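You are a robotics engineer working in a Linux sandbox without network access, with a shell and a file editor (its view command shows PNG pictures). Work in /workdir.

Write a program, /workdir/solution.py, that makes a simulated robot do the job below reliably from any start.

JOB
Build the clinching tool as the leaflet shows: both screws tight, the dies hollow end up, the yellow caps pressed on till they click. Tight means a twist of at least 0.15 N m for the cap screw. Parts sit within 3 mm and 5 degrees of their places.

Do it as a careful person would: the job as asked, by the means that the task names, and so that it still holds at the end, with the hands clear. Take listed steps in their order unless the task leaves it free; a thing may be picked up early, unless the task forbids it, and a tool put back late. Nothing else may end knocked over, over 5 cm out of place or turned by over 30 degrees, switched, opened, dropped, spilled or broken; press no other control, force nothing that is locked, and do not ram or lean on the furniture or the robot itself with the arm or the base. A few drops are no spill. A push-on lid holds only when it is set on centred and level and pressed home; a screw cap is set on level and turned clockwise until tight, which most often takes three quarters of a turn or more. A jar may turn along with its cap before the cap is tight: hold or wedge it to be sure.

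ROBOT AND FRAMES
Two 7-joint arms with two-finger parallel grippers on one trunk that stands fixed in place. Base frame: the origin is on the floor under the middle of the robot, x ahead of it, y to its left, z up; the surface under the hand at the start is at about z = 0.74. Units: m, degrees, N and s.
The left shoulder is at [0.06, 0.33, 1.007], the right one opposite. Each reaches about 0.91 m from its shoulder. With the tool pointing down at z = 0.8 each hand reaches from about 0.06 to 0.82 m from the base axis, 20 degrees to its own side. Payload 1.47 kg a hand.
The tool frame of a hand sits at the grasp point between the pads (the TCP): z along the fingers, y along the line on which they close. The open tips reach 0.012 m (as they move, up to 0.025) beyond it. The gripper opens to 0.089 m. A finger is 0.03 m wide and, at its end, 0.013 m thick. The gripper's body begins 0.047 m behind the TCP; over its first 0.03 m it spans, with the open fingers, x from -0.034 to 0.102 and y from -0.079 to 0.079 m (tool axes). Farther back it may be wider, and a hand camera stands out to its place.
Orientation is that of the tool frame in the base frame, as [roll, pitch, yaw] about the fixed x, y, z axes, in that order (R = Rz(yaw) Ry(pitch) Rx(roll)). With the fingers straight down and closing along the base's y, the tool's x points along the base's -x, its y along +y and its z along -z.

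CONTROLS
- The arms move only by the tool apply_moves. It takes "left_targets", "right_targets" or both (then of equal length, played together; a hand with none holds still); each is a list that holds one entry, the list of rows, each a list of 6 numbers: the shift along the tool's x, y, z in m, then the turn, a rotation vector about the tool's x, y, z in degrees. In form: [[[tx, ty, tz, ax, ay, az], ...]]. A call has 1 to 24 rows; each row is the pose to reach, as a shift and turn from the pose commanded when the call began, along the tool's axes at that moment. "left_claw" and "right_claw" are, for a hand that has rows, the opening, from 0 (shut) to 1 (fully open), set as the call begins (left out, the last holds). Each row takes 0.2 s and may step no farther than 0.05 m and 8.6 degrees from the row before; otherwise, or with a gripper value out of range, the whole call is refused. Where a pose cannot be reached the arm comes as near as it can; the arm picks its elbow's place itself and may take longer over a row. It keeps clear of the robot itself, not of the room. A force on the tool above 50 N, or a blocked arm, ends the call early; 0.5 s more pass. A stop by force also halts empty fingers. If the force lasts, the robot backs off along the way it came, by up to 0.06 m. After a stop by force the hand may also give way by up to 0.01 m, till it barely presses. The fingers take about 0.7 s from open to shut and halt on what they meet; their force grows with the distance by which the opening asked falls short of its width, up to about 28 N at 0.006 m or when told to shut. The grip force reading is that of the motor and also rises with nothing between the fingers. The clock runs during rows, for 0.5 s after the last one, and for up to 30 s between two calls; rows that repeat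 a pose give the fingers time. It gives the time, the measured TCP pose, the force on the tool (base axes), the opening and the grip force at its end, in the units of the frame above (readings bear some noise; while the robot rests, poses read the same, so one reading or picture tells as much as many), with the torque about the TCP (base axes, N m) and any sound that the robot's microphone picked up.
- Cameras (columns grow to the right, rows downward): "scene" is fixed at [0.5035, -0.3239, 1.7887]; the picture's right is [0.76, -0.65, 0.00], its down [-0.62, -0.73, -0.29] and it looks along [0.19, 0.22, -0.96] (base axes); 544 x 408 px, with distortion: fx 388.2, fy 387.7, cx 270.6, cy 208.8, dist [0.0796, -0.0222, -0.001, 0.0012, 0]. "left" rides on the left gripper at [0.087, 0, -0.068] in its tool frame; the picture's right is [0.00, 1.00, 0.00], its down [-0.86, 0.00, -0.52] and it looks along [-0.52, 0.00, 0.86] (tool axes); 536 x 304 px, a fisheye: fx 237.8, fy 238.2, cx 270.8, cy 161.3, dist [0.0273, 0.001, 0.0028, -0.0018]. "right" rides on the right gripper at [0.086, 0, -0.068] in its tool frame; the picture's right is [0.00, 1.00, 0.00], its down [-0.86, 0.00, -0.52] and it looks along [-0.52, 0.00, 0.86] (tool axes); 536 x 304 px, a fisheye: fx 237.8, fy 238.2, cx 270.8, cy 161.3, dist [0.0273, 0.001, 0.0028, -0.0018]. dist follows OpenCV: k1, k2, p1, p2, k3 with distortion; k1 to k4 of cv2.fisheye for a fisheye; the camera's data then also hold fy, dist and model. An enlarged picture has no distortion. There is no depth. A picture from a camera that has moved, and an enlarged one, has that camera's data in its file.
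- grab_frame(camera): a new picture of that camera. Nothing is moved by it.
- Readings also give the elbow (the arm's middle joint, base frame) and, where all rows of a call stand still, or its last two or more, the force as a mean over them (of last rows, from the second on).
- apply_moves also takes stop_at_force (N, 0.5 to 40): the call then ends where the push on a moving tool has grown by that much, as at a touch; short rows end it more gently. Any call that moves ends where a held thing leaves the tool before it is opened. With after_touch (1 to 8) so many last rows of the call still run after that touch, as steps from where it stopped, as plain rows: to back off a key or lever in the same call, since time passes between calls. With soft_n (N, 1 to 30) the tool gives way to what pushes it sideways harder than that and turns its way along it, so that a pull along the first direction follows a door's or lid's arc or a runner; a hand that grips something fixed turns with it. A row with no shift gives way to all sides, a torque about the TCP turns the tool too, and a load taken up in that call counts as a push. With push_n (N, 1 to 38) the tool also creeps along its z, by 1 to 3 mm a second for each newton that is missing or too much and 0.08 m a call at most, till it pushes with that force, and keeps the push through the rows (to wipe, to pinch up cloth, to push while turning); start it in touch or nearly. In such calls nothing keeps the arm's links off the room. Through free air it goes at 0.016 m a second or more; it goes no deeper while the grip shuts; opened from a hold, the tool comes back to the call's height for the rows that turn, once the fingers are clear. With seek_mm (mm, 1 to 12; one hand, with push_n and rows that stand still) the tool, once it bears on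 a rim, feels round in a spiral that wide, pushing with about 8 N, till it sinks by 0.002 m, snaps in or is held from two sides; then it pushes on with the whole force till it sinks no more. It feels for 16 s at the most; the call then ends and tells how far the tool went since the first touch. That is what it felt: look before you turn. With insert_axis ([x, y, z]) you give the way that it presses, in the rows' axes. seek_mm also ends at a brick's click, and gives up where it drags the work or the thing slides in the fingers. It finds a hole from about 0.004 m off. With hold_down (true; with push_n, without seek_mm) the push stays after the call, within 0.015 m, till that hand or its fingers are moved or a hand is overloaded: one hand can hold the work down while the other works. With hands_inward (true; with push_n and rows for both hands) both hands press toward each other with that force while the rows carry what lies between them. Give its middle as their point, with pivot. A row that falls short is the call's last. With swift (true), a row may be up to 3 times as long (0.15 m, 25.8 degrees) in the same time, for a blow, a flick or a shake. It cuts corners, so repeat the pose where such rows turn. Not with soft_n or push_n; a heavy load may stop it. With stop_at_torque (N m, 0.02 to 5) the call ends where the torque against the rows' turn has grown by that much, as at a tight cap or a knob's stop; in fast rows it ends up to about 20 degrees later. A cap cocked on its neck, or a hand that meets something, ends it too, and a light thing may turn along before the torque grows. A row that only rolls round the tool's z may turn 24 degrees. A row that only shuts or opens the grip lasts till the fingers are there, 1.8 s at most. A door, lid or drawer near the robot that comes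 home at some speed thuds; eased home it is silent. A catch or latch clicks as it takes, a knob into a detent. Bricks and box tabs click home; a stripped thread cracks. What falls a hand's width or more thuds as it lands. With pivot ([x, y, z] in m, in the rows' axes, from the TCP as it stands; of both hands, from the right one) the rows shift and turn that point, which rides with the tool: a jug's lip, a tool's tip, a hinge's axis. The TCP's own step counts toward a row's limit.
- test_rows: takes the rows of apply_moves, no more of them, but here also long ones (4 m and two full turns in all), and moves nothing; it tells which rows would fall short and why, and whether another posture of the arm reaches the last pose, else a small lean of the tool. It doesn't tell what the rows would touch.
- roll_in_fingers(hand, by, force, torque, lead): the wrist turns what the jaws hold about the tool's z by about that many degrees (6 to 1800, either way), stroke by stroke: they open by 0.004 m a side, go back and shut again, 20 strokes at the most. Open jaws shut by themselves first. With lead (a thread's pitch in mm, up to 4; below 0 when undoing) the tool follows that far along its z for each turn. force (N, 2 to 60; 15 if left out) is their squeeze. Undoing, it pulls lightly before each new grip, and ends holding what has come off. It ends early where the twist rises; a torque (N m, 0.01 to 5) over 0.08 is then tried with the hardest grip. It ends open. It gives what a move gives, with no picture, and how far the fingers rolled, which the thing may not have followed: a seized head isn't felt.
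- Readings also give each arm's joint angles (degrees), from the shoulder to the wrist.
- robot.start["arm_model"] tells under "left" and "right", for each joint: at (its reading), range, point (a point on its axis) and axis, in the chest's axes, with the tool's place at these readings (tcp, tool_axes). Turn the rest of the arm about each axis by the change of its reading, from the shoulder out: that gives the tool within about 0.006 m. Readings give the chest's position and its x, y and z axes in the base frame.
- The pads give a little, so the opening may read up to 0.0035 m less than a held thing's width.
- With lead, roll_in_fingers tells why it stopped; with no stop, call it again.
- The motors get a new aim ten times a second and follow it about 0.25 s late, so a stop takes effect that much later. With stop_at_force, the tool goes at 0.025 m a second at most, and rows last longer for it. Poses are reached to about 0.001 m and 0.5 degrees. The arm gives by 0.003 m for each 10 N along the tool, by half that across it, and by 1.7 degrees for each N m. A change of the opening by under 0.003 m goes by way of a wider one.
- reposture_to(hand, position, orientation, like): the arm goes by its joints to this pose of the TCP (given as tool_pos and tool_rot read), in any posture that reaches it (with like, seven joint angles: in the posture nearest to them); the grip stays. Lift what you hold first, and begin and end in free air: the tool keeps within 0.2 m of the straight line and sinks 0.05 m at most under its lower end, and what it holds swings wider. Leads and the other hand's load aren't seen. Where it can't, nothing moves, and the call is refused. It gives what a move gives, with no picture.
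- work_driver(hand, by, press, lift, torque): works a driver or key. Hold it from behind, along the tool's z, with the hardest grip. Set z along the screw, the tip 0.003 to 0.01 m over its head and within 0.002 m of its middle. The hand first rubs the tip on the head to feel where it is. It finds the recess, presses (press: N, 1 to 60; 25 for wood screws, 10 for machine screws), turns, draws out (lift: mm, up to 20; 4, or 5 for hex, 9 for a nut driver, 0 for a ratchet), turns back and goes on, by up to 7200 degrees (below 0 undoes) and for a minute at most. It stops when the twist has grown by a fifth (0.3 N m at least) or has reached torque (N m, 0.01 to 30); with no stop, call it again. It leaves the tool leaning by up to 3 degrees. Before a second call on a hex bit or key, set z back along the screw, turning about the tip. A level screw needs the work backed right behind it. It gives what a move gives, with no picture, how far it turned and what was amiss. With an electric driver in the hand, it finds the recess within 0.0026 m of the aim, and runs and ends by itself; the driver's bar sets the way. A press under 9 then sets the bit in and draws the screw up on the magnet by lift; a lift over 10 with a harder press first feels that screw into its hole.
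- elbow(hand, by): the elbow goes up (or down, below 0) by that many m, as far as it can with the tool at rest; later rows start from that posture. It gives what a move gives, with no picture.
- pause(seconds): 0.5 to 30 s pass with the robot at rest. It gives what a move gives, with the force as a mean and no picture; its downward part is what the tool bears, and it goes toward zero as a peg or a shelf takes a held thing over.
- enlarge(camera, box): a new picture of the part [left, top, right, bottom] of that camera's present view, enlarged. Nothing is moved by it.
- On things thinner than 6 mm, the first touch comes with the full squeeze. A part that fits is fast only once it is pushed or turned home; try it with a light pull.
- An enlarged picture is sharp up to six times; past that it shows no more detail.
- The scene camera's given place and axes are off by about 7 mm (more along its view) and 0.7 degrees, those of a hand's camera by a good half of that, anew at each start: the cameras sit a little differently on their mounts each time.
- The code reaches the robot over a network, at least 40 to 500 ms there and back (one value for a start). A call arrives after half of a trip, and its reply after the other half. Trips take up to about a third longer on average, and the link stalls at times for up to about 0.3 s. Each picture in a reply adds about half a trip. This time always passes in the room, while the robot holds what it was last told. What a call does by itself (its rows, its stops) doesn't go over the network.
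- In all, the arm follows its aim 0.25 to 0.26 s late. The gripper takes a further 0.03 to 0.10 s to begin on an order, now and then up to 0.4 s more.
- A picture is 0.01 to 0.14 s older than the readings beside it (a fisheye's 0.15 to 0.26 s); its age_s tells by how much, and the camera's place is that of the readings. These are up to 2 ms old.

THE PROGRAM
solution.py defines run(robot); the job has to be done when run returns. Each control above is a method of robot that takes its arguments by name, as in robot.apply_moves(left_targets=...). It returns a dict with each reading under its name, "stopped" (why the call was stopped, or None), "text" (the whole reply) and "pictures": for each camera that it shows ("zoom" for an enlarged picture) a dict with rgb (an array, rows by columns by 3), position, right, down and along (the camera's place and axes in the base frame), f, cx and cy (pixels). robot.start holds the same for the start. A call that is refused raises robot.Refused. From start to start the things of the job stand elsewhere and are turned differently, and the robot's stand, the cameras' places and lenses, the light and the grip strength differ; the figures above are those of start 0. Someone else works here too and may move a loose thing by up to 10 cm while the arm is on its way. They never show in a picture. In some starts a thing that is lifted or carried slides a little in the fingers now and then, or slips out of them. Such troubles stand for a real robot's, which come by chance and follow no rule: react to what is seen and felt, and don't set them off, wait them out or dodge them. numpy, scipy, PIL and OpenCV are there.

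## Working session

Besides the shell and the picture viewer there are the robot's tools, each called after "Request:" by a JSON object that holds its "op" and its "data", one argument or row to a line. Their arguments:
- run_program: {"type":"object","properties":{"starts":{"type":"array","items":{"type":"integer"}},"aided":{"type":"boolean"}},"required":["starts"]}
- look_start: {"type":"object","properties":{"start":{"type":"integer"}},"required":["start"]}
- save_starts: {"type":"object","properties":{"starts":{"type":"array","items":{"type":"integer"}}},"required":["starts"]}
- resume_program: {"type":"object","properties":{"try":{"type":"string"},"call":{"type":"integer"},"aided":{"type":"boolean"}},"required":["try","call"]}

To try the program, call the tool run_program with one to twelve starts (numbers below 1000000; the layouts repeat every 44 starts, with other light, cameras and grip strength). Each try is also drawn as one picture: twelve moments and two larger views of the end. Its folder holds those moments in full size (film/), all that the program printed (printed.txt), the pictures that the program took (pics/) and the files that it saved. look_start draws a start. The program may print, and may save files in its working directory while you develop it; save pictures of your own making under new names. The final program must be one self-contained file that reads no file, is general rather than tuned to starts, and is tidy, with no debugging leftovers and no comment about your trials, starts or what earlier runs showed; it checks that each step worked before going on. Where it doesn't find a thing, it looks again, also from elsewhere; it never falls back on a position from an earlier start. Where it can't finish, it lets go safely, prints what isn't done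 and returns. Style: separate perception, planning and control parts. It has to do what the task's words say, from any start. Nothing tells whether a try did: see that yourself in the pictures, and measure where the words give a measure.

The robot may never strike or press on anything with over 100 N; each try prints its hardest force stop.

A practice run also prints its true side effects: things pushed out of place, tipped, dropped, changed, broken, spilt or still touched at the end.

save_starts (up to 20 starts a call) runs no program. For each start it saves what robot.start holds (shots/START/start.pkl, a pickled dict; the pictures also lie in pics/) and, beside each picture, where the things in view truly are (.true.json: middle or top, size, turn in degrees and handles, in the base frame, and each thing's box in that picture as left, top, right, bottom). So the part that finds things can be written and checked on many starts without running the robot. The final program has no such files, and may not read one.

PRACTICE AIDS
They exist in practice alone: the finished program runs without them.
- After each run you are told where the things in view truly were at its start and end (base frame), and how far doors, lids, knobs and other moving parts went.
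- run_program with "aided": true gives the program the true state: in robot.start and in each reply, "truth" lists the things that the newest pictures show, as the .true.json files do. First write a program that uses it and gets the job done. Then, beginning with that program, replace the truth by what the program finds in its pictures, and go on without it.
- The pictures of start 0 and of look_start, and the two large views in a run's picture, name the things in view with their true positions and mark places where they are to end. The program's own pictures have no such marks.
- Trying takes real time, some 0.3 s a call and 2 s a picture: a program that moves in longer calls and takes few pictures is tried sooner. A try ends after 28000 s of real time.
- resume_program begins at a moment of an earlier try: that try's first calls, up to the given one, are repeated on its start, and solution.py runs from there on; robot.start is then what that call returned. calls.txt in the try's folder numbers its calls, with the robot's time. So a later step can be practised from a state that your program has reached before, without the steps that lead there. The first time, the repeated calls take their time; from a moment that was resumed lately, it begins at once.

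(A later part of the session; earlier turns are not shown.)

```bash
cd /workdir && cat src/a_geometry.py src/b_models.py
```

```text
"""Builds the clinching tool with two arms and their hand cameras.

The file has five parts: geometry, models of the things, perception, planning and control.
Lengths are in metres and angles in degrees. A pose is a 4 x 4 matrix in the base frame, and
most functions also take stacks of poses.
"""
from dataclasses import dataclass, field
from functools import cached_property, lru_cache, partial

import cv2
import numpy as np
from scipy.linalg import block_diag
from scipy.spatial.transform import Rotation

# ======================================================================================
# Geometry
# ======================================================================================

UP = np.array([0.0, 0.0, 1.0])


def rotation(vectors):
    """Rotation matrices of rotation vectors given in degrees."""
    vectors = np.array(vectors, float)
    matrices = Rotation.from_rotvec(vectors.reshape(-1, 3), degrees=True).as_matrix()
    return matrices.reshape(vectors.shape[:-1] + (3, 3))


def rotation_vector(matrices):
    vectors = Rotation.from_matrix(matrices.reshape(-1, 3, 3)).as_rotvec(degrees=True)
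    return vectors.reshape(matrices.shape[:-1])


def frame(position=(0, 0, 0), axes=np.eye(3)):
    position, axes = np.asarray(position, float), np.asarray(axes, float)
    pose = np.zeros(np.broadcast_shapes(position.shape[:-1], axes.shape[:-2]) + (4, 4))
    pose[..., :3, :3], pose[..., :3, 3], pose[..., 3, 3] = axes, position, 1
    return pose


def turn(axis, degrees):
    """Poses that only turn about 'x', 'y' or 'z'."""
    return frame(axes=rotation(np.multiply.outer(degrees, np.eye(3)["xyz".index(axis)])))


def origin(pose):
    return pose[..., :3, 3]


def axes(pose):
    return pose[..., :3, :3]


def z_axis(pose):
    return pose[..., :3, 2]


def inverse(pose):
    back = axes(pose).swapaxes(-1, -2)
    return frame(-(back @ origin(pose)[..., None])[..., 0], back)


def mapped(pose, points):
    """Points given in a pose's own axes, in the frame that the pose is given in."""
    points = np.asarray(points, float)
    if points.ndim == 1:
        return axes(pose) @ points + origin(pose)
    return points @ axes(pose).swapaxes(-1, -2) + origin(pose)[..., None, :]


def shifted(pose, shift):
    return frame(origin(pose) + shift, axes(pose))


def twisted(pose, twist, about):
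    """A pose shifted by twist[:3] and turned by twist[3:] about a point."""
    spin = rotation(twist[..., 3:])
    return frame(about + twist[..., :3] + spin @ (origin(pose) - about), spin @ axes(pose))


def unit(vectors):
    return vectors / (np.linalg.norm(vectors, axis=-1, keepdims=True) + 1e-12)


def angle(a, b):
    return np.degrees(np.arccos(np.clip(np.sum(unit(a) * unit(b), -1), -1, 1)))


def tilt(pose):
    return angle(z_axis(pose), UP)


def swing(a, b):
    """Rotation vectors of the shortest turns that take direction a to direction b."""
    return unit(np.cross(a, b)) * angle(a, b)[..., None]


def heading(vectors):
    return np.degrees(np.arctan2(vectors[..., 1], vectors[..., 0]))


def ticks(length, spacing, least=1):
    """Evenly spread fractions of a length, about a spacing apart."""
    count = max(least, round(length / spacing))
    return (np.arange(count) + 0.5) / count


def circle(radius, spacing):
    """Unit vectors round the z axis."""
    phase = 2 * np.pi * ticks(2 * np.pi * radius, spacing, 14)
    return np.stack([np.cos(phase), np.sin(phase), 0 * phase], 1)


def combinations(*choices):
    """Every way to take one value from each choice, as one array per choice."""
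    return [grid.ravel() for grid in np.meshgrid(*choices)]


def batches(indices, size):
    """Indices in parts of a limited size, which bounds the memory that work on them takes."""
    return np.array_split(indices, len(indices) // max(size, 1) + 1)


def rows_of(*columns):
    """Samples as one array of (sample, quantity, xyz)."""
    return np.stack(np.broadcast_arrays(*columns), 1)


class Box:
    """A solid between two corners, optionally moved as a whole."""

    def __init__(self, low, high, pose=frame(), rounding=0.0):
        self.half, self.rounding = np.abs(np.subtract(high, low)) / 2, rounding
        self.pose = pose @ frame(np.add(low, high) / 2)
        self.back = inverse(self.pose)
        signs = np.array([[x, y, z] for x in (-1, 1) for y in (-1, 1) for z in (-1, 1)])
        self.hull = mapped(self.pose, signs * self.half)

    def _placed(self, samples):
        samples = np.concatenate(samples) @ axes(self.pose).T
        samples[:, 0] += origin(self.pose)
        return samples

    def creases(self, spacing):
        """Samples of the edges: place, direction and the normals of the two faces."""
        samples = []
        for i in range(3):
            along, first, second = np.roll(np.eye(3), -i, 0)
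            run = np.outer(2 * ticks(2 * self.half[i], spacing) - 1, along)
            samples += [rows_of((run + a + b) * self.half, along, a, b)
                        for a in (first, -first) for b in (second, -second)]
        return self._placed(samples)

    def skin(self, spacing):
        """Samples of the faces: place and normal."""
        samples = []
        for i in range(3):
            normal, first, second = np.roll(np.eye(3), -i, 0)
            u, v = np.meshgrid(*(2 * ticks(2 * self.half @ side, spacing) - 1 for side in (first, second)))
            sheet = np.outer(u, first) + np.outer(v, second)
            samples += [rows_of((sheet + n) * self.half, n) for n in (normal, -normal)]
        return self._placed(samples)

    def depth(self, points):
        return np.min(self.half - abs(mapped(self.back, points)), -1)

    def crossing(self, points, eye, shrink):
        """Where the lines from the points to the eye enter and leave the solid."""
        points = mapped(self.back, points)
        rays = mapped(self.back, eye) - points + 1e-12
        ends = (np.array([[[-1]], [[1]]]) * (self.half - shrink) - points) / rays
        return ends.min(0).max(1), ends.max(0).min(1)


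class Cylinder:
    """A solid round a line that is parallel to z."""

    rounding = 0.0

    def __init__(self, radius, bottom, top, x=0.0, bevel=0.00015):
        self.radius, self.bottom, self.top, self.bevel = radius, bottom, top, bevel
        self.foot = np.array([x, 0.0, 0.0])
        self.hull = np.concatenate([self._ring(z, circle(radius, 0.006)) for z in (bottom, top)])

    def _ring(self, z, outward):
        return self.foot + z * UP + self.radius * outward

    def _heights(self, spacing):
        return self.bottom + (self.top - self.bottom) * ticks(self.top - self.bottom, spacing)

    def creases(self, spacing):
        out = circle(self.radius, spacing)
        return np.concatenate([rows_of(self._ring(z, out) - self.bevel * (out + face), np.cross(UP, out), out, face)
                               for z, face in ((self.bottom, -UP), (self.top, UP))])

    def flanks(self, spacing):
        """Points of the axis, each with a signed radius: the side on which its outline lies."""
        return [[*(self.foot + z * UP), side * self.radius] for z in self._heights(spacing) for side in (-1, 1)]

    def skin(self, spacing):
        out = circle(self.radius, spacing)
        wall = [rows_of(self._ring(z, out), out) for z in self._heights(spacing)]
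        ends = [rows_of(self._ring(z, 0.8 * out), face) for z, face in ((self.bottom, -UP), (self.top, UP))]
        return np.concatenate(wall + ends)

    def depth(self, points):
        aside = np.linalg.norm((points - self.foot)[:, :2], axis=1)
        return np.minimum.reduce([self.radius - aside, points[:, 2] - self.bottom, self.top - points[:, 2]])

    def crossing(self, points, eye, shrink):
        rays = eye - points + 1e-12
        flat, off = rays[:, :2], (points - self.foot)[:, :2]
        a, b = np.sum(flat * flat, 1), np.sum(flat * off, 1)
        root = np.sqrt(np.maximum(b * b - a * (np.sum(off * off, 1) - (self.radius - shrink) ** 2), 0))
        ends = (np.array([[self.bottom + shrink], [self.top - shrink]]) - points[:, 2]) / rays[:, 2]
        return np.maximum((-b - root) / a, ends.min(0)), np.minimum((-b + root) / a, ends.max(0))


class Shape:
    """Solids, and the rims of holes in them: (radius, x, z, +1 if it opens upward or -1)."""

    def __init__(self, solids, rims=()):
        self.solids, self.rims = solids, rims
        self.hull = np.concatenate([solid.hull for solid in solids])
        self.centre = (self.hull.min(0) + self.hull.max(0)) / 2
        self.radius = np.linalg.norm(self.hull - self.centre, axis=1).max()
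        self.spacing = spacing = max(self.radius / 20, 0.0015)
        creases = [solid.creases(spacing) for solid in solids]
        rounding = np.repeat([solid.rounding for solid in solids], [len(samples) for samples in creases])
        for radius, x, z, facing in rims:
            out = circle(radius, spacing)
            creases.append(rows_of([x, 0, z] + radius * out, np.cross(UP, out), facing * UP, facing * UP))
        self.creases = np.concatenate(creases)
        self.rounding = np.pad(rounding, (0, len(self.creases) - len(rounding)))
        flanks = [row for solid in solids if isinstance(solid, Cylinder) for row in solid.flanks(spacing)]
        self.flanks = np.reshape(flanks, (-1, 4))
        self._coarse = max(self.radius / 18, 0.003)

    @cached_property
    def skin(self):
        return np.concatenate([solid.skin(self._coarse) for solid in self.solids])

    @cached_property
    def cloud(self):
        """Points all over the surface, for keeping clear of it."""
        return np.concatenate([self.skin[:, 0]] + [s.creases(self._coarse)[:, 0] for s in self.solids])

    def outline(self, eyes, every=1):
        """The edges as seen from each eye: places, directions and whether they face it."""
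        creases, rounding, flanks = self.creases[::every], self.rounding[::every, None], self.flanks[::every]
        places = creases[:, 0] - rounding * (creases[:, 2] + creases[:, 3])
        first, second = (eyes @ creases[:, k].T > np.sum(creases[:, k] * places, 1) for k in (2, 3))
        places, facing = np.broadcast_to(places, (len(eyes), *places.shape)), first | second
        if rounding.any():      # a rounded edge shows only where the line of sight grazes it
            out = unit(np.cross(creases[:, 1], eyes[:, None] - places))
            places = places + rounding * out * np.sign(np.sum(out * (creases[:, 2] + creases[:, 3]), -1, keepdims=True))
            facing &= ~(first & second & (rounding[:, 0] > 0))
        toward = (eyes[:, None] - flanks[:, :3]) * [1, 1, 0]
        reach = np.linalg.norm(toward, axis=-1, keepdims=True) + 1e-9
        sine = np.minimum(np.abs(flanks[:, 3:]) / reach, 1)
        aside = toward[..., [1, 0, 2]] * [-1, 1, 0] * np.sqrt(1 - sine ** 2) * np.sign(flanks[:, 3:])
        sides = flanks[:, :3] + (toward * sine + aside) * np.abs(flanks[:, 3:]) / reach
        directions = np.concatenate([creases[:, 1], np.tile(UP, (len(flanks), 1))])
        return np.concatenate([places, sides], 1), directions, np.concatenate([facing, sine[..., 0] < 0.7], 1)

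    def encloses(self, points, depth):
        within = np.max([solid.depth(points) for solid in self.solids], 0) > depth
        for radius, x, _, _ in self.rims:
            within &= np.hypot(points[:, 0] - x, points[:, 1]) > radius + 3 * depth
        return within

    def hides(self, points, eye):
        hidden = np.zeros(len(points), bool)
        for solid in self.solids:
            enter, leave = solid.crossing(points, eye, 0.0002 + 0.35 * solid.rounding)
            hidden |= (leave > np.maximum(enter, 0) + 1e-9) & (enter < 1)
        return hidden


# ======================================================================================
# Models of the things
# ======================================================================================

TABLE, GREY, BEIGE, YELLOW, BLUE, RED = range(6)
TABLE_HEIGHT = 0.74


def slab(length, width, bottom, top, x=0.0, y=0.0):
    return Box((x - length / 2, y - width / 2, bottom), (x + length / 2, y + width / 2, top))


def bores(radius, xs, *faces):
    return [(radius, x, z, facing) for x in xs for z, facing in faces]


def both(x):
    return -x, x


@dataclass(eq=False)
class Hold:
    """A stretch along the z of any of the frames, on which pads that close along its y can bear."""
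    width: float
    bottom: float
    top: float
    frames: np.ndarray = field(default_factory=lambda: frame()[None])
    flat: bool = False


def by_the_ends(radius, length):
    return Hold(length, -radius, radius, frame(length / 2 * UP) @ turn("x", [90, -90]), flat=True)


@dataclass(eq=False)
class Kind:
    """A sort of thing. Its own z points up as it sits in the finished tool."""
    name: str
    shape: Shape
    colours: tuple
    period: int = 180           # the turn about its own z that leaves it the same; 0 if it is round
    count: int = 1
    bare: float = -np.inf       # below this height it is bare steel, whatever its colour
    deck: Box = None            # the solid on whose top other things may come to lie
    rolls: tuple = (0,)         # the turns about its own x at which it can rest
    stages: tuple = ()          # those at which it may be let go for a new grip, to rest or to tip over
    holds: tuple = ()           # none if it is fixed to the bench
    weight: float = 0.0
    balance: float = 0.0        # the height of its centre of gravity

    @cached_property
    def coat(self):
        """The samples of its skin that have its colour."""
        return self.shape.skin[self.shape.skin[:, 0, 2] >= self.bare]


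@dataclass(eq=False)
class Thing:
    kind: Kind
    pose: np.ndarray
    fitted: bool = False        # it is in its place in the tool
    doubtful: bool = False      # it wants a closer look

    @property
    def centre(self):
        return mapped(self.pose, self.kind.shape.centre)

    @property
    def hull(self):
        return mapped(self.pose, self.kind.shape.hull)

    @property
    def loose(self):
        return bool(self.kind.holds) and not self.fitted


BASE_TOP, BLOCK_TOP = 0.025, 0.043
SCREW_X, DIE_X, PILLAR_X = 0.040, 0.014, 0.084
THREAD_PITCH, THREAD_DEPTH, SCREW_LENGTH = 0.00125, 0.0057, 0.032

BASE_SLAB = slab(0.23, 0.11, 0.003, BASE_TOP)
BLOCK_SLAB = slab(0.108, 0.04, 0, 0.018)
PLATE_SLAB = slab(0.208, 0.044, 0, 0.016)
RACK_SLAB = slab(0.24, 0.05, 0.003, 0.018)
REST_FOOT = slab(0.149, 0.069, 0, 0.0037)

BASE = Kind("base", Shape(
    [slab(0.28, 0.12, 0, 0.003), BASE_SLAB] + [slab(0.08, 0.008, BASE_TOP, 0.031, y=y) for y in both(0.0244)],
    bores(0.0081, both(PILLAR_X), (BASE_TOP, 1)) + bores(0.004, both(SCREW_X), (BASE_TOP, 1))),
    (GREY,), deck=BASE_SLAB)
LEAFLET = Kind("leaflet", Shape(
    [slab(0.42, 0.19, 0, 0.003),
     Box((-0.21, 0, 0), (0.21, 0.003, 0.305), frame((0, -0.0965, 0.0015)) @ turn("x", -30))]),
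    (BEIGE, GREY), period=360)
RACK = Kind("rack", Shape([slab(0.272, 0.046, 0, 0.003), RACK_SLAB]), (BEIGE,), deck=RACK_SLAB)
REST = Kind("rest", Shape([REST_FOOT] + [slab(0.0155, 0.0655, 0.0037, 0.0256, x) for x in both(0.056)]),
            (BEIGE,), deck=REST_FOOT)
HOLDER = Kind("key holder", Shape([slab(0.0635, 0.0353, 0, 0.003), slab(0.0318, 0.0318, 0.003, 0.0495)],
                                  bores(0.0042, [0], (0.0495, 1))), (BEIGE,))

KEY = Kind("hex key", Shape([Cylinder(0.0031, 0, 0.1155),
                             Box((-0.0415, -0.009, 0.1155), (0.0415, 0.009, 0.1335), rounding=0.004)]),
           (RED,), bare=0.115, rolls=(0, 90, 180), stages=(90,), weight=1.0, balance=0.118,
           holds=(Hold(0.018, 0.118, 0.133, frame(np.outer([-0.008, 0, 0.008], [1, 0, 0])), flat=True),
                  Hold(0.006, 0.02, 0.11, turn("z", [90]))))
BLOCK = Kind("die block", Shape(
    [BLOCK_SLAB], bores(0.0044, both(SCREW_X), (0, -1), (0.018, 1)) + bores(0.0083, both(DIE_X), (0, -1), (0.018, 1))),
    (GREY,), deck=BLOCK_SLAB, rolls=(0, 90), stages=(0, 45), weight=4.9, balance=0.009,
    holds=(Hold(0.04, 0, 0.018, flat=True),
           Hold(0.018, -0.02, 0.02, frame(0.009 * UP) @ turn("x", [90, -90]), flat=True)))
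SCREW = Kind("cap screw", Shape([Cylinder(0.0038, 0, 0.024, bevel=0.0005), Cylinder(0.0065, 0.024, 0.032)],
                                bores(0.0036, [0], (0.032, 1))),
             (GREY,), 0, 2, rolls=(0, 35, 83, 180), stages=(0, 83, 110), weight=0.15, balance=0.02,
             holds=(Hold(0.013, 0.024, 0.032), Hold(0.0076, 0, 0.022),
                    Hold(0.033, -0.004, 0.004, frame((0.002, 0, 0.016)) @ turn("y", -7) @ turn("x", [90, -90]))))
DIE = Kind("die", Shape([Cylinder(0.008, 0, 0.03)], bores(0.0045, [0], (0.03, 1))),
           (YELLOW, BEIGE), 0, 2, rolls=(0, 90, 180), stages=(0, 12, 90, 110), weight=0.5, balance=0.015,
           holds=(Hold(0.016, 0, 0.03), by_the_ends(0.008, 0.03)))
PILLAR = Kind("pillar", Shape([Cylinder(0.008, 0, 0.02), Cylinder(0.016, 0.02, 0.025), Cylinder(0.008, 0.025, 0.0965),
                               Cylinder(0.005, 0.103, 0.104)]),
              (GREY,), 0, 2, rolls=(0, 96), stages=(0, 96), weight=2.0, balance=0.045,
              holds=(Hold(0.016, 0.026, 0.096), Hold(0.016, 0, 0.019)))
SPRING = Kind("spring", Shape([Cylinder(0.0155, 0, 0.044)], bores(0.0086, [0], (0, -1), (0.044, 1))),
              (BLUE,), 0, 2, rolls=(0, 90), stages=(0, 90), weight=0.5, balance=0.022,
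              holds=(Hold(0.031, 0, 0.044), by_the_ends(0.0155, 0.044)))
PLATE = Kind("punch plate", Shape(
    [PLATE_SLAB, Cylinder(0.011, 0.016, 0.046)]
    + [Cylinder(0.0053, -0.006, 0, x) for x in both(DIE_X)]
    + [Cylinder(0.0025, -0.014, -0.006, x) for x in both(DIE_X)],
    bores(0.0085, both(PILLAR_X), (0, -1), (0.016, 1))),
    (GREY,), deck=PLATE_SLAB, rolls=(0, 36, 90, 111, 180), stages=(36, 150), weight=4.6, balance=0.011,
    holds=(Hold(0.044, 0, 0.016, flat=True), Hold(0.022, 0.016, 0.046, turn("z", np.arange(0, 180, 30))),
           Hold(0.016, -0.022, 0.022, frame((0.04, 0, 0.008)) @ turn("x", [90, -90]), flat=True)))
CAP = Kind("yellow cap", Shape([Cylinder(0.013, 0, 0.0195)], bores(0.008, [0], (0, -1))),
           (YELLOW,), 0, 2, rolls=(0, 90, 180), stages=(0, 20, 90, 110), weight=0.1, balance=0.011,
           holds=(Hold(0.026, 0, 0.0195), by_the_ends(0.013, 0.0195)))

# Large and plainly coloured things come first, so that they explain their pixels away.
KINDS = RACK, REST, HOLDER, KEY, PLATE, BLOCK, SPRING, PILLAR, CAP, DIE, SCREW


@dataclass(eq=False)
class Step:
    """One picture of the leaflet: where a kind goes, in the axes of the base."""
    kind: Kind
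    xs: tuple
    height: float               # of the part's own origin when it has been put in
    entry: float                # how far above that it first meets what guides it
    push: float                 # the force that takes it home
    slack: float = 0.0          # it may be let go this far short, and drops the rest
    clicks: bool = False
    slides: bool = False        # nothing guides it along its own x
    roomy: bool = False         # it cannot jam, so where it stops early it bears on the rim


STEPS = (
    Step(BLOCK, (0,), BASE_TOP, 0.006, 6, slides=True),
    Step(SCREW, both(SCREW_X), BLOCK_TOP - 0.024 + THREAD_DEPTH, 0.0183, 5, slack=0.013, roomy=True),
    Step(DIE, both(DIE_X), BASE_TOP, 0.018, 12),
    Step(PILLAR, both(PILLAR_X), BASE_TOP - 0.02, 0.02, 12),
    Step(SPRING, both(PILLAR_X), 0.03, 0.079, 5, slack=0.02),
    Step(PLATE, (0,), 0.074, 0.035, 6),
    Step(CAP, both(PILLAR_X), 0.094, 0.015, 14, clicks=True))
KEY_RETURN = Step(KEY, (0,), 0.004, 0.0455, 4, slack=0.01, roomy=True)      # in the axes of its holder


# The gripper, in the tool's axes.
FULL_GAP, PAD_WIDTH, PAD_LENGTH = 0.0889, 0.03, 0.04
CAMERA_PLACE = np.array([0.0865, 0.0, -0.0678])


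def fingertip(gap):
    """How far the tips reach beyond the TCP at an opening."""
    return np.sqrt(0.055 ** 2 - (gap / 2 - 0.0089) ** 2) - 0.03


@lru_cache(maxsize=None)
def gripper(gap):
    half, tip = gap / 2, fingertip(gap)
    fingers = [Box((-0.015, s * half, tip - PAD_LENGTH), (0.015, s * (half + 0.013), tip)) for s in both(1)]
    knuckles = [Box((-0.016, s * half, -0.047), (0.016, s * (half + 0.033), tip - PAD_LENGTH)) for s in both(1)]
    body = [slab(0.072, 0.11, -0.16, -0.047), slab(0.016, 0.162, -0.09, -0.045), slab(0.09, 0.09, -0.3, -0.16),
            slab(0.057, 0.04, -0.122, -0.08, x=-0.0285)]
    camera = [slab(0.085, 0.036, -0.13, -0.06, x=0.0725)]
    return fingers + knuckles + body + camera


@lru_cache(maxsize=None)
def gripper_in_view(gap):
    return Kind("gripper", Shape(gripper(gap)[:6]), (GREY,))
```

```bash
cd /workdir && sed -n 1,330p src/c_perception.py
```

```text
# ======================================================================================
# Perception: fits the models' edges to the pictures of the hand cameras
# ======================================================================================

TABLE_TINT = np.array([0.856, 1.0, 0.882], np.float32)      # the bench's green under white light
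POSSIBLE, LIKELY, SURE = 0.28, 0.36, 0.64                   # qualities of a fit
GRAIN = np.float32(1 / 64)                                  # pictures are kept as whole multiples of this


def packed(values):
    return np.int8(np.clip(np.round(values / GRAIN), -127, 127))


def grown(mask, by):
    return cv2.dilate(np.uint8(mask), np.ones((2 * by + 1,) * 2, np.uint8)) > 0


def closed(mask, by):
    return ~grown(~grown(mask, by), by)


def camera_axes(picture):
    """The stated axes of a picture's camera, with the rounding of their figures taken out."""
    left, _, right = np.linalg.svd(np.stack([picture[name] for name in ("right", "down", "along")], 1))
    return left @ right


class Camera:
    """What has been learnt about one hand's camera."""

    def __init__(self):
        self.mount = frame()        # its true pose, seen from its stated one
        self.balance = None         # gains that take out its colour cast


class View:
    """An enlarged picture, with the pose and opening of the hand that took it."""

    def __init__(self, picture, camera, tool, gap):
        self.camera, self.tool = camera, tool
        self.focal, self.middle = picture["f"], np.array([picture["cx"], picture["cy"]])
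        self.stated = frame(mapped(tool, CAMERA_PLACE), camera_axes(picture))
        self.fingers = Thing(gripper_in_view(round(gap, 3)), tool)
        self.image = np.uint16(cv2.GaussianBlur(np.asarray(picture["rgb"], np.float32), (0, 0), 0.8) / GRAIN)
        self.size = np.array(self.image.shape[1::-1])
        self._fields = {}
        if camera.balance is None:
            camera.balance = TABLE_TINT / self._table_colour()

    @property
    def pose(self):
        return self.stated @ self.camera.mount

    def project(self, points):
        seen = mapped(inverse(self.pose), points)
        return seen[..., :2] / np.maximum(seen[..., 2:], 1e-3) * self.focal + self.middle

    def contains(self, pixels, margin=3):
        return np.all((pixels >= margin) & (pixels < self.size - 1 - margin), -1)

    def at(self, layer, pixels):
        index = np.clip(pixels + 0.5, 0, self.size - 1).astype(np.int32)
        return layer[index[..., 1], index[..., 0]]

    def on_plane(self, pixels, height):
        rays = np.c_[(pixels - self.middle) / self.focal, np.ones(len(pixels))] @ axes(self.pose).T
        return origin(self.pose) + rays * (height - self.pose[2, 3]) / np.minimum(rays[:, 2:], -1e-3)

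    def footprint(self, height):
        """What a coarse grid of pixels shows of a level."""
        return self.on_plane(np.indices((40, 30)).reshape(2, -1).T * self.size / [39, 29], height)

    def _table_colour(self):
        spots = combinations(np.arange(0.45, 0.85, 0.01), np.arange(-0.45, 0.45, 0.01), TABLE_HEIGHT)
        pixels = self.project(np.column_stack(spots))
        colours = GRAIN * self.at(self.image, pixels[self.contains(pixels)]) + 1
        green = colours[:, 1] / (colours[:, 0] + colours[:, 2])
        colour = np.median(colours[green > np.median(green)], 0)
        return colour / colour[1]

    @cached_property
    def labels(self):
        """The colour class of every pixel."""
        red, green, blue = cv2.split(np.log(GRAIN * self.image * self.camera.balance + 6))
        warm, cool = red - green, blue - green
        labels = np.full(warm.shape, GREY, np.uint8)
        labels[(warm < -0.065) & (cool < -0.045)] = TABLE
        labels[(warm > 0) & (warm - cool > 0.085)] = BEIGE
        labels[(cool < -0.45) & (warm > -0.15)] = YELLOW
        labels[(cool > 0.18) & (cool - warm > 0.35)] = BLUE
        labels[(warm > 0.6) & (cool > -0.5)] = RED
        return labels

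    @cached_property
    def edges(self):
        """Thin edges: how sure each is, and the cosine and sine of twice its normal's angle."""
        shade = np.sqrt(GRAIN * self.image + 10) * 20
        dx, dy = (cv2.Sobel(shade, cv2.CV_32F, *order, scale=1 / 8) for order in ((1, 0), (0, 1)))
        cosine, sine = np.mean(dx * dx - dy * dy, 2), np.mean(2 * dx * dy, 2)
        power = np.hypot(cosine, sine) + 1e-6
        normal = np.arctan2(sine, cosine) / 2
        rows, columns = np.indices(power.shape, np.float32)
        beside = [cv2.remap(power, columns + s * np.cos(normal), rows + s * np.sin(normal), cv2.INTER_LINEAR)
                  for s in both(1)]
        floor = max(2.0, 5 * np.sqrt(np.median(power)))
        sure = np.where((power > np.maximum(*beside)) & (power > floor ** 2 / 4), power / (power + floor ** 2), 0)
        return packed(np.dstack([sure, sure * cosine / power, sure * sine / power]))

    def field(self, blur):
        """The edges' directions, smeared so that a near miss still scores."""
        if blur not in self._fields:
            self._fields[blur] = packed(cv2.GaussianBlur(GRAIN * self.edges[..., 1:], (0, 0), blur) * 2.3 * blur)
        return self._fields[blur]

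    def silhouette(self, things, grow=0, above=0.0):
        """The pixels covered by those solids of some things that reach above a height."""
        mask = np.zeros(self.image.shape[:2], np.uint8)
        for thing in things:
            for hull in (mapped(thing.pose, solid.hull) for solid in thing.kind.shape.solids):
                if hull[:, 2].max() > above:
                    corners = np.clip(self.project(hull), -20000, 20000)
                    cv2.fillConvexPoly(mask, cv2.convexHull(np.round(corners).astype(np.int32)), 1)
        return grown(mask, grow)

    def drawing(self, things, grow):
        """The pixels near the visible edges of some things."""
        mask = np.zeros(self.image.shape[:2], np.uint8)
        for thing in things:
            points, pixels, normals = self.outline(thing, [])
            ranges = np.linalg.norm(points - origin(self.pose), axis=1, keepdims=True)
            along = 0.6 * thing.kind.shape.spacing * self.focal / ranges * normals[:, ::-1] * [-1, 1]
            cv2.polylines(mask, np.round(np.stack([pixels - along, pixels + along], 1)).astype(np.int32), False, 1)
        return grown(mask, grow)

    def beyond(self, outline):
        """The pixels that look past the bench."""
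        pixels = np.indices(self.size[::-1] // 4)[::-1].reshape(2, -1).T * 4
        coarse = inside(outline, self.on_plane(pixels, TABLE_HEIGHT)).reshape(self.size[::-1] // 4) < 0.005
        return cv2.resize(np.uint8(coarse), self.size.tolist()) > 0

    def sees(self, points, things):
        """Which points are in the picture and hidden neither by the things nor by the fingers."""
        seen = self.contains(self.project(points))
        eye, middle = origin(self.pose), points.mean(0)
        spread = np.linalg.norm(points - middle, axis=1).max()
        for thing in [self.fingers, *things]:
            along = np.clip((thing.centre - middle) @ (eye - middle) / np.sum((eye - middle) ** 2), 0, 1)
            if np.linalg.norm(thing.centre - middle - along * (eye - middle)) < thing.kind.shape.radius + spread:
                back = inverse(thing.pose)
                seen[seen] = ~thing.kind.shape.hides(mapped(back, points[seen]), mapped(back, eye))
        return seen

    def outline(self, thing, others):
        """The visible edge points of a thing, their pixels, and the edges' normals there."""
        eye = mapped(inverse(thing.pose), origin(self.pose))
        points, directions, facing = thing.kind.shape.outline(eye[None])
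        points, directions = mapped(thing.pose, points[0]), directions @ axes(thing.pose).T
        keep = facing[0] & (np.abs(angle(directions, points - origin(self.pose)) - 90) < 75)
        if keep.any():
            keep[keep] = self.sees(points[keep], [thing, *others])
        pixels = self.project(points[keep])
        along = unit(self.project(points[keep] + 1e-4 * directions[keep]) - pixels)
        return points[keep], pixels, along[:, ::-1] * [-1, 1]

    def nearest_edges(self, pixels, normals, reach):
        """How far along each normal the likeliest edge lies, and how sure that edge is."""
        steps = np.arange(-reach - 1, reach + 1.1, 0.5)
        lines = pixels[:, None] + steps[:, None] * normals[:, None]
        along = normals[:, None, ::-1] * [-1, 1]
        profile = sum(GRAIN * cv2.remap(self.image, (lines + k * along).astype(np.float32), None, cv2.INTER_LINEAR,
                                        borderMode=cv2.BORDER_REPLICATE) for k in (-1.5, 0, 1.5)) / 3
        slope = np.linalg.norm(profile[:, 2:] - profile[:, :-2], axis=2)
        before, here, after, steps = slope[:, :-2], slope[:, 1:-1], slope[:, 2:], steps[2:-2]
        merit = ((here >= before) & (here > after)) * np.sqrt(here) * np.exp(-0.5 * (steps / (0.8 * reach)) ** 2)
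        best = np.arange(len(pixels)), merit.argmax(1)
        bend = np.minimum(before[best] - 2 * here[best] + after[best], -1e-6)
        offsets = steps[best[1]] + np.clip(0.25 * (before[best] - after[best]) / bend, -0.5, 0.5)
        return offsets, (merit[best] > 0) * here[best] ** 2 / (here[best] ** 2 + 3.5 ** 2)


def rough_scores(kind, poses, views, blur, samples=60):
    """How well each of many poses matches the pictures' edges, with nothing taken as hidden."""
    every = max(1, (len(kind.shape.creases) + len(kind.shape.flanks)) // samples) | 1
    total, count = np.zeros(len(poses)), np.zeros(len(poses))
    centres = mapped(poses, kind.shape.centre)
    for view in views:
        margin = -0.5 * kind.shape.radius * view.focal / np.linalg.norm(centres.mean(0) - origin(view.pose))
        within = np.flatnonzero(view.contains(view.project(centres), margin))
        for chunk in batches(within, 30000 // samples):
            local = inverse(view.pose) @ poses[chunk]
            points, directions, facing = kind.shape.outline(origin(inverse(local)), every)
            points, directions = mapped(local, points), directions @ axes(local).swapaxes(1, 2)
            flat = points[..., :2] / np.maximum(points[..., 2:], 1e-3)
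            dx, dy = np.moveaxis(directions[..., :2] - flat * directions[..., 2:], -1, 0)
            pixels = flat * view.focal + view.middle
            facing &= view.contains(pixels)
            cosine, sine = np.moveaxis(GRAIN * view.at(view.field(blur), pixels), -1, 0)
            agree = (cosine * (dy * dy - dx * dx) - sine * 2 * dx * dy) / (dx * dx + dy * dy + 0.02)
            total[chunk] += np.sum(np.minimum(agree, 1) * facing, 1)
            count[chunk] += facing.sum(1)
    return total / (count + 0.2 * samples)


def climb(thing, views, spread, count, blurs):
    """Moves a thing to the best of random nearby poses, in ever smaller steps."""
    chance = np.random.default_rng(0)
    for step, blur in enumerate(blurs):
        twists = chance.normal(size=(count, 6)) * spread * 0.6 ** step
        twists[0] = 0
        poses = twisted(thing.pose, twists, thing.centre)
        thing.pose = poses[np.argmax(rough_scores(thing.kind, poses, views, blur, 100))]


def refine(thing, views, others, spread, reaches, about=None):
    """Fits a thing's pose to the edges. It is expected within the spread (three shifts and three turns, along
    the axes of a frame and about its origin) of where it was. Returns the information that the edges hold on it."""
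    about = frame(thing.centre) if about is None else about
    weight = np.kron(np.eye(2), axes(about)) / np.asarray(spread)
    # One more unknown for each picture: with its bevels, a loose part may look a little larger or smaller.
    prior = block_diag(weight @ weight.T, np.eye(len(views)) / (0.001 if thing.kind.holds else 1e-7) ** 2)
    moved, information = np.zeros(len(prior)), np.zeros_like(prior)
    for reach in reaches:
        slopes, offsets, sure, pivot = [], [], [], origin(about) + moved[:3]
        for view, own in zip(views, np.eye(len(views))):
            points, pixels, normals = view.outline(thing, others)
            if len(points):
                seen = mapped(inverse(view.pose), points)
                pull = np.c_[normals, -np.sum(normals * seen[:, :2], 1) / seen[:, 2]] * view.focal / seen[:, 2:]
                pull = pull @ axes(view.pose).T
                growth = np.sum(pull * (points - thing.centre), 1) / thing.kind.shape.radius
                slopes.append(np.c_[pull, np.radians(np.cross(points - pivot, pull)), np.outer(growth, own)])
                for found, values in zip((offsets, sure), view.nearest_edges(pixels, normals, reach)):
                    found.append(values)
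        if not slopes:
            break
        slopes, offsets, sure = map(np.concatenate, (slopes, offsets, sure))
        step = np.zeros(len(prior))
        for scale in np.array([3, 2, 1, 1, 1]) * max(0.35, reach / 6):
            trust = sure / (1 + ((offsets - slopes @ step) / scale) ** 2)
            information = slopes.T @ (slopes * trust[:, None])
            step = np.linalg.solve(information + prior, slopes.T @ (trust * offsets) - prior @ moved)
        thing.pose = twisted(thing.pose, step[:6], pivot)
        moved[:6] += step[:6]
    return information[:6, :6]


def support(thing, views, others):
    """From 0 to 1, how well the pictures bear a thing out; and the share of its edges that they show."""
    shape, found, tinted = thing.kind.shape, [], []
    colours = thing.kind.colours[:1 if thing.kind.holds else None]
    skin, bare = mapped(thing.pose, shape.skin[:, 0]), shape.skin[:, 0, 2] < thing.kind.bare
    for view in views:
        points, pixels, normals = view.outline(thing, others)
        if len(points):
            slack = max(1.0, 0.0004 * view.focal / np.linalg.norm(thing.centre - origin(view.pose)))
            doubled = np.stack([normals[:, 0] ** 2 - normals[:, 1] ** 2, 2 * normals[:, 0] * normals[:, 1]], 1)
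            across = np.linspace(-slack, slack, 5)[:, None] * normals[:, None]
            near = GRAIN * view.at(view.edges, pixels[:, None] + across)
            agree = np.sum(near[..., 1:] * doubled[:, None], -1)
            found.extend(np.max(np.where(agree > 0.6 * near[..., 0], near[..., 0], 0), 1))
            keep = angle(shape.skin[:, 1] @ axes(thing.pose).T, origin(view.pose) - skin) < 70
            keep[keep] = view.sees(skin[keep], [thing, *others])
            labels = view.at(view.labels, view.project(skin[keep]))
            right = np.where(bare[keep], labels == GREY, np.isin(labels, colours))
            tinted.extend(right + 0.4 * (labels == TABLE) * (GREY in colours))      # steel mirrors the bench
    shown = len(found) / len(shape.creases)
    if shown < 0.12 or not tinted:
        return 0.0, 0.0
    return float(np.mean(found) * min(1, np.mean(tinted) / 0.55)), shown


def quality(thing, views, others):
    return support(thing, views, others)[0]


def possibility(thing, others):
    """1 for a pose in the open, down to 0 for one that is sunk in the bench or in other things."""
    skin = mapped(thing.pose, thing.kind.shape.skin[:, 0])
    sunk = skin[:, 2] < TABLE_HEIGHT - 0.002
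    for other in others:
        if np.linalg.norm(other.centre - thing.centre) < other.kind.shape.radius + thing.kind.shape.radius:
            sunk |= other.kind.shape.encloses(mapped(inverse(other.pose), skin), 0.0015)
    return np.clip(1.1 - 4 * sunk.mean(), 0, 1)


def evidence(thing, views, others):
    """Like the quality, but of two fits that are borne out the one that explains more edges has more."""
    score, shown = support(thing, views, others)
    return score * shown ** 0.25 * possibility(thing, others)


def refit(thing, views, others, seeds, about=None):
    """The best of the fits from several seeds, and its quality. A seed is a pose, the spread round it
    and a handicap that says how unlikely it is. The likeliest comes first."""
    results = []
    for pose, spread, handicap in seeds:
        seen = Thing(thing.kind, pose)
        refine(seen, views, others, spread, (10, 6, 3, 2), about)
        results.append((quality(seen, views, others) + 0.04 - handicap, seen))
        if results[0][0] > SURE + 0.1:
            break
    return ranked(results)[0]


def isolation(thing, views, others, outline):
    """1 for a thing with nothing but the bench and known things round it, less if it is part of something else."""
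    strange = []
    for view in views:
        width = int(0.012 * view.focal / np.linalg.norm(thing.centre - origin(view.pose)))
        halo = view.silhouette([thing], width + 2) & ~view.silhouette([thing, view.fingers, *others], 2 + width // 4)
        over_bench = inside(outline, view.on_plane(np.argwhere(halo)[:, ::-1], TABLE_HEIGHT)) > 0
        strange.extend(view.labels[halo][over_bench] != TABLE)
    return 1 - max(np.sum(strange) / (len(strange) + 50) - 0.12, 0) / 0.6


def table_outline(views):
    """The corners of the bench top, in the plan."""
    x, y = np.meshgrid(np.arange(0.1, 1.4, 0.01), np.arange(-1, 1, 0.01))
    grid = np.dstack([x, y, np.full(x.shape, TABLE_HEIGHT)])
    green = np.zeros(x.shape, np.uint8)
    for view in views:
        pixels = view.project(grid)
        solid = cv2.morphologyEx(np.uint8(view.labels == TABLE), cv2.MORPH_OPEN, np.ones((7, 7), np.uint8))
        green |= view.at(solid, pixels) & view.contains(pixels)
    _, patches, sizes, _ = cv2.connectedComponentsWithStats(green)
    largest = 1 + np.argmax(sizes[1:, cv2.CC_STAT_AREA])
    corners = cv2.boxPoints(cv2.minAreaRect(grid[patches == largest, :2].astype(np.float32)))
    return cv2.convexHull(corners)[:, 0].astype(float)
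```

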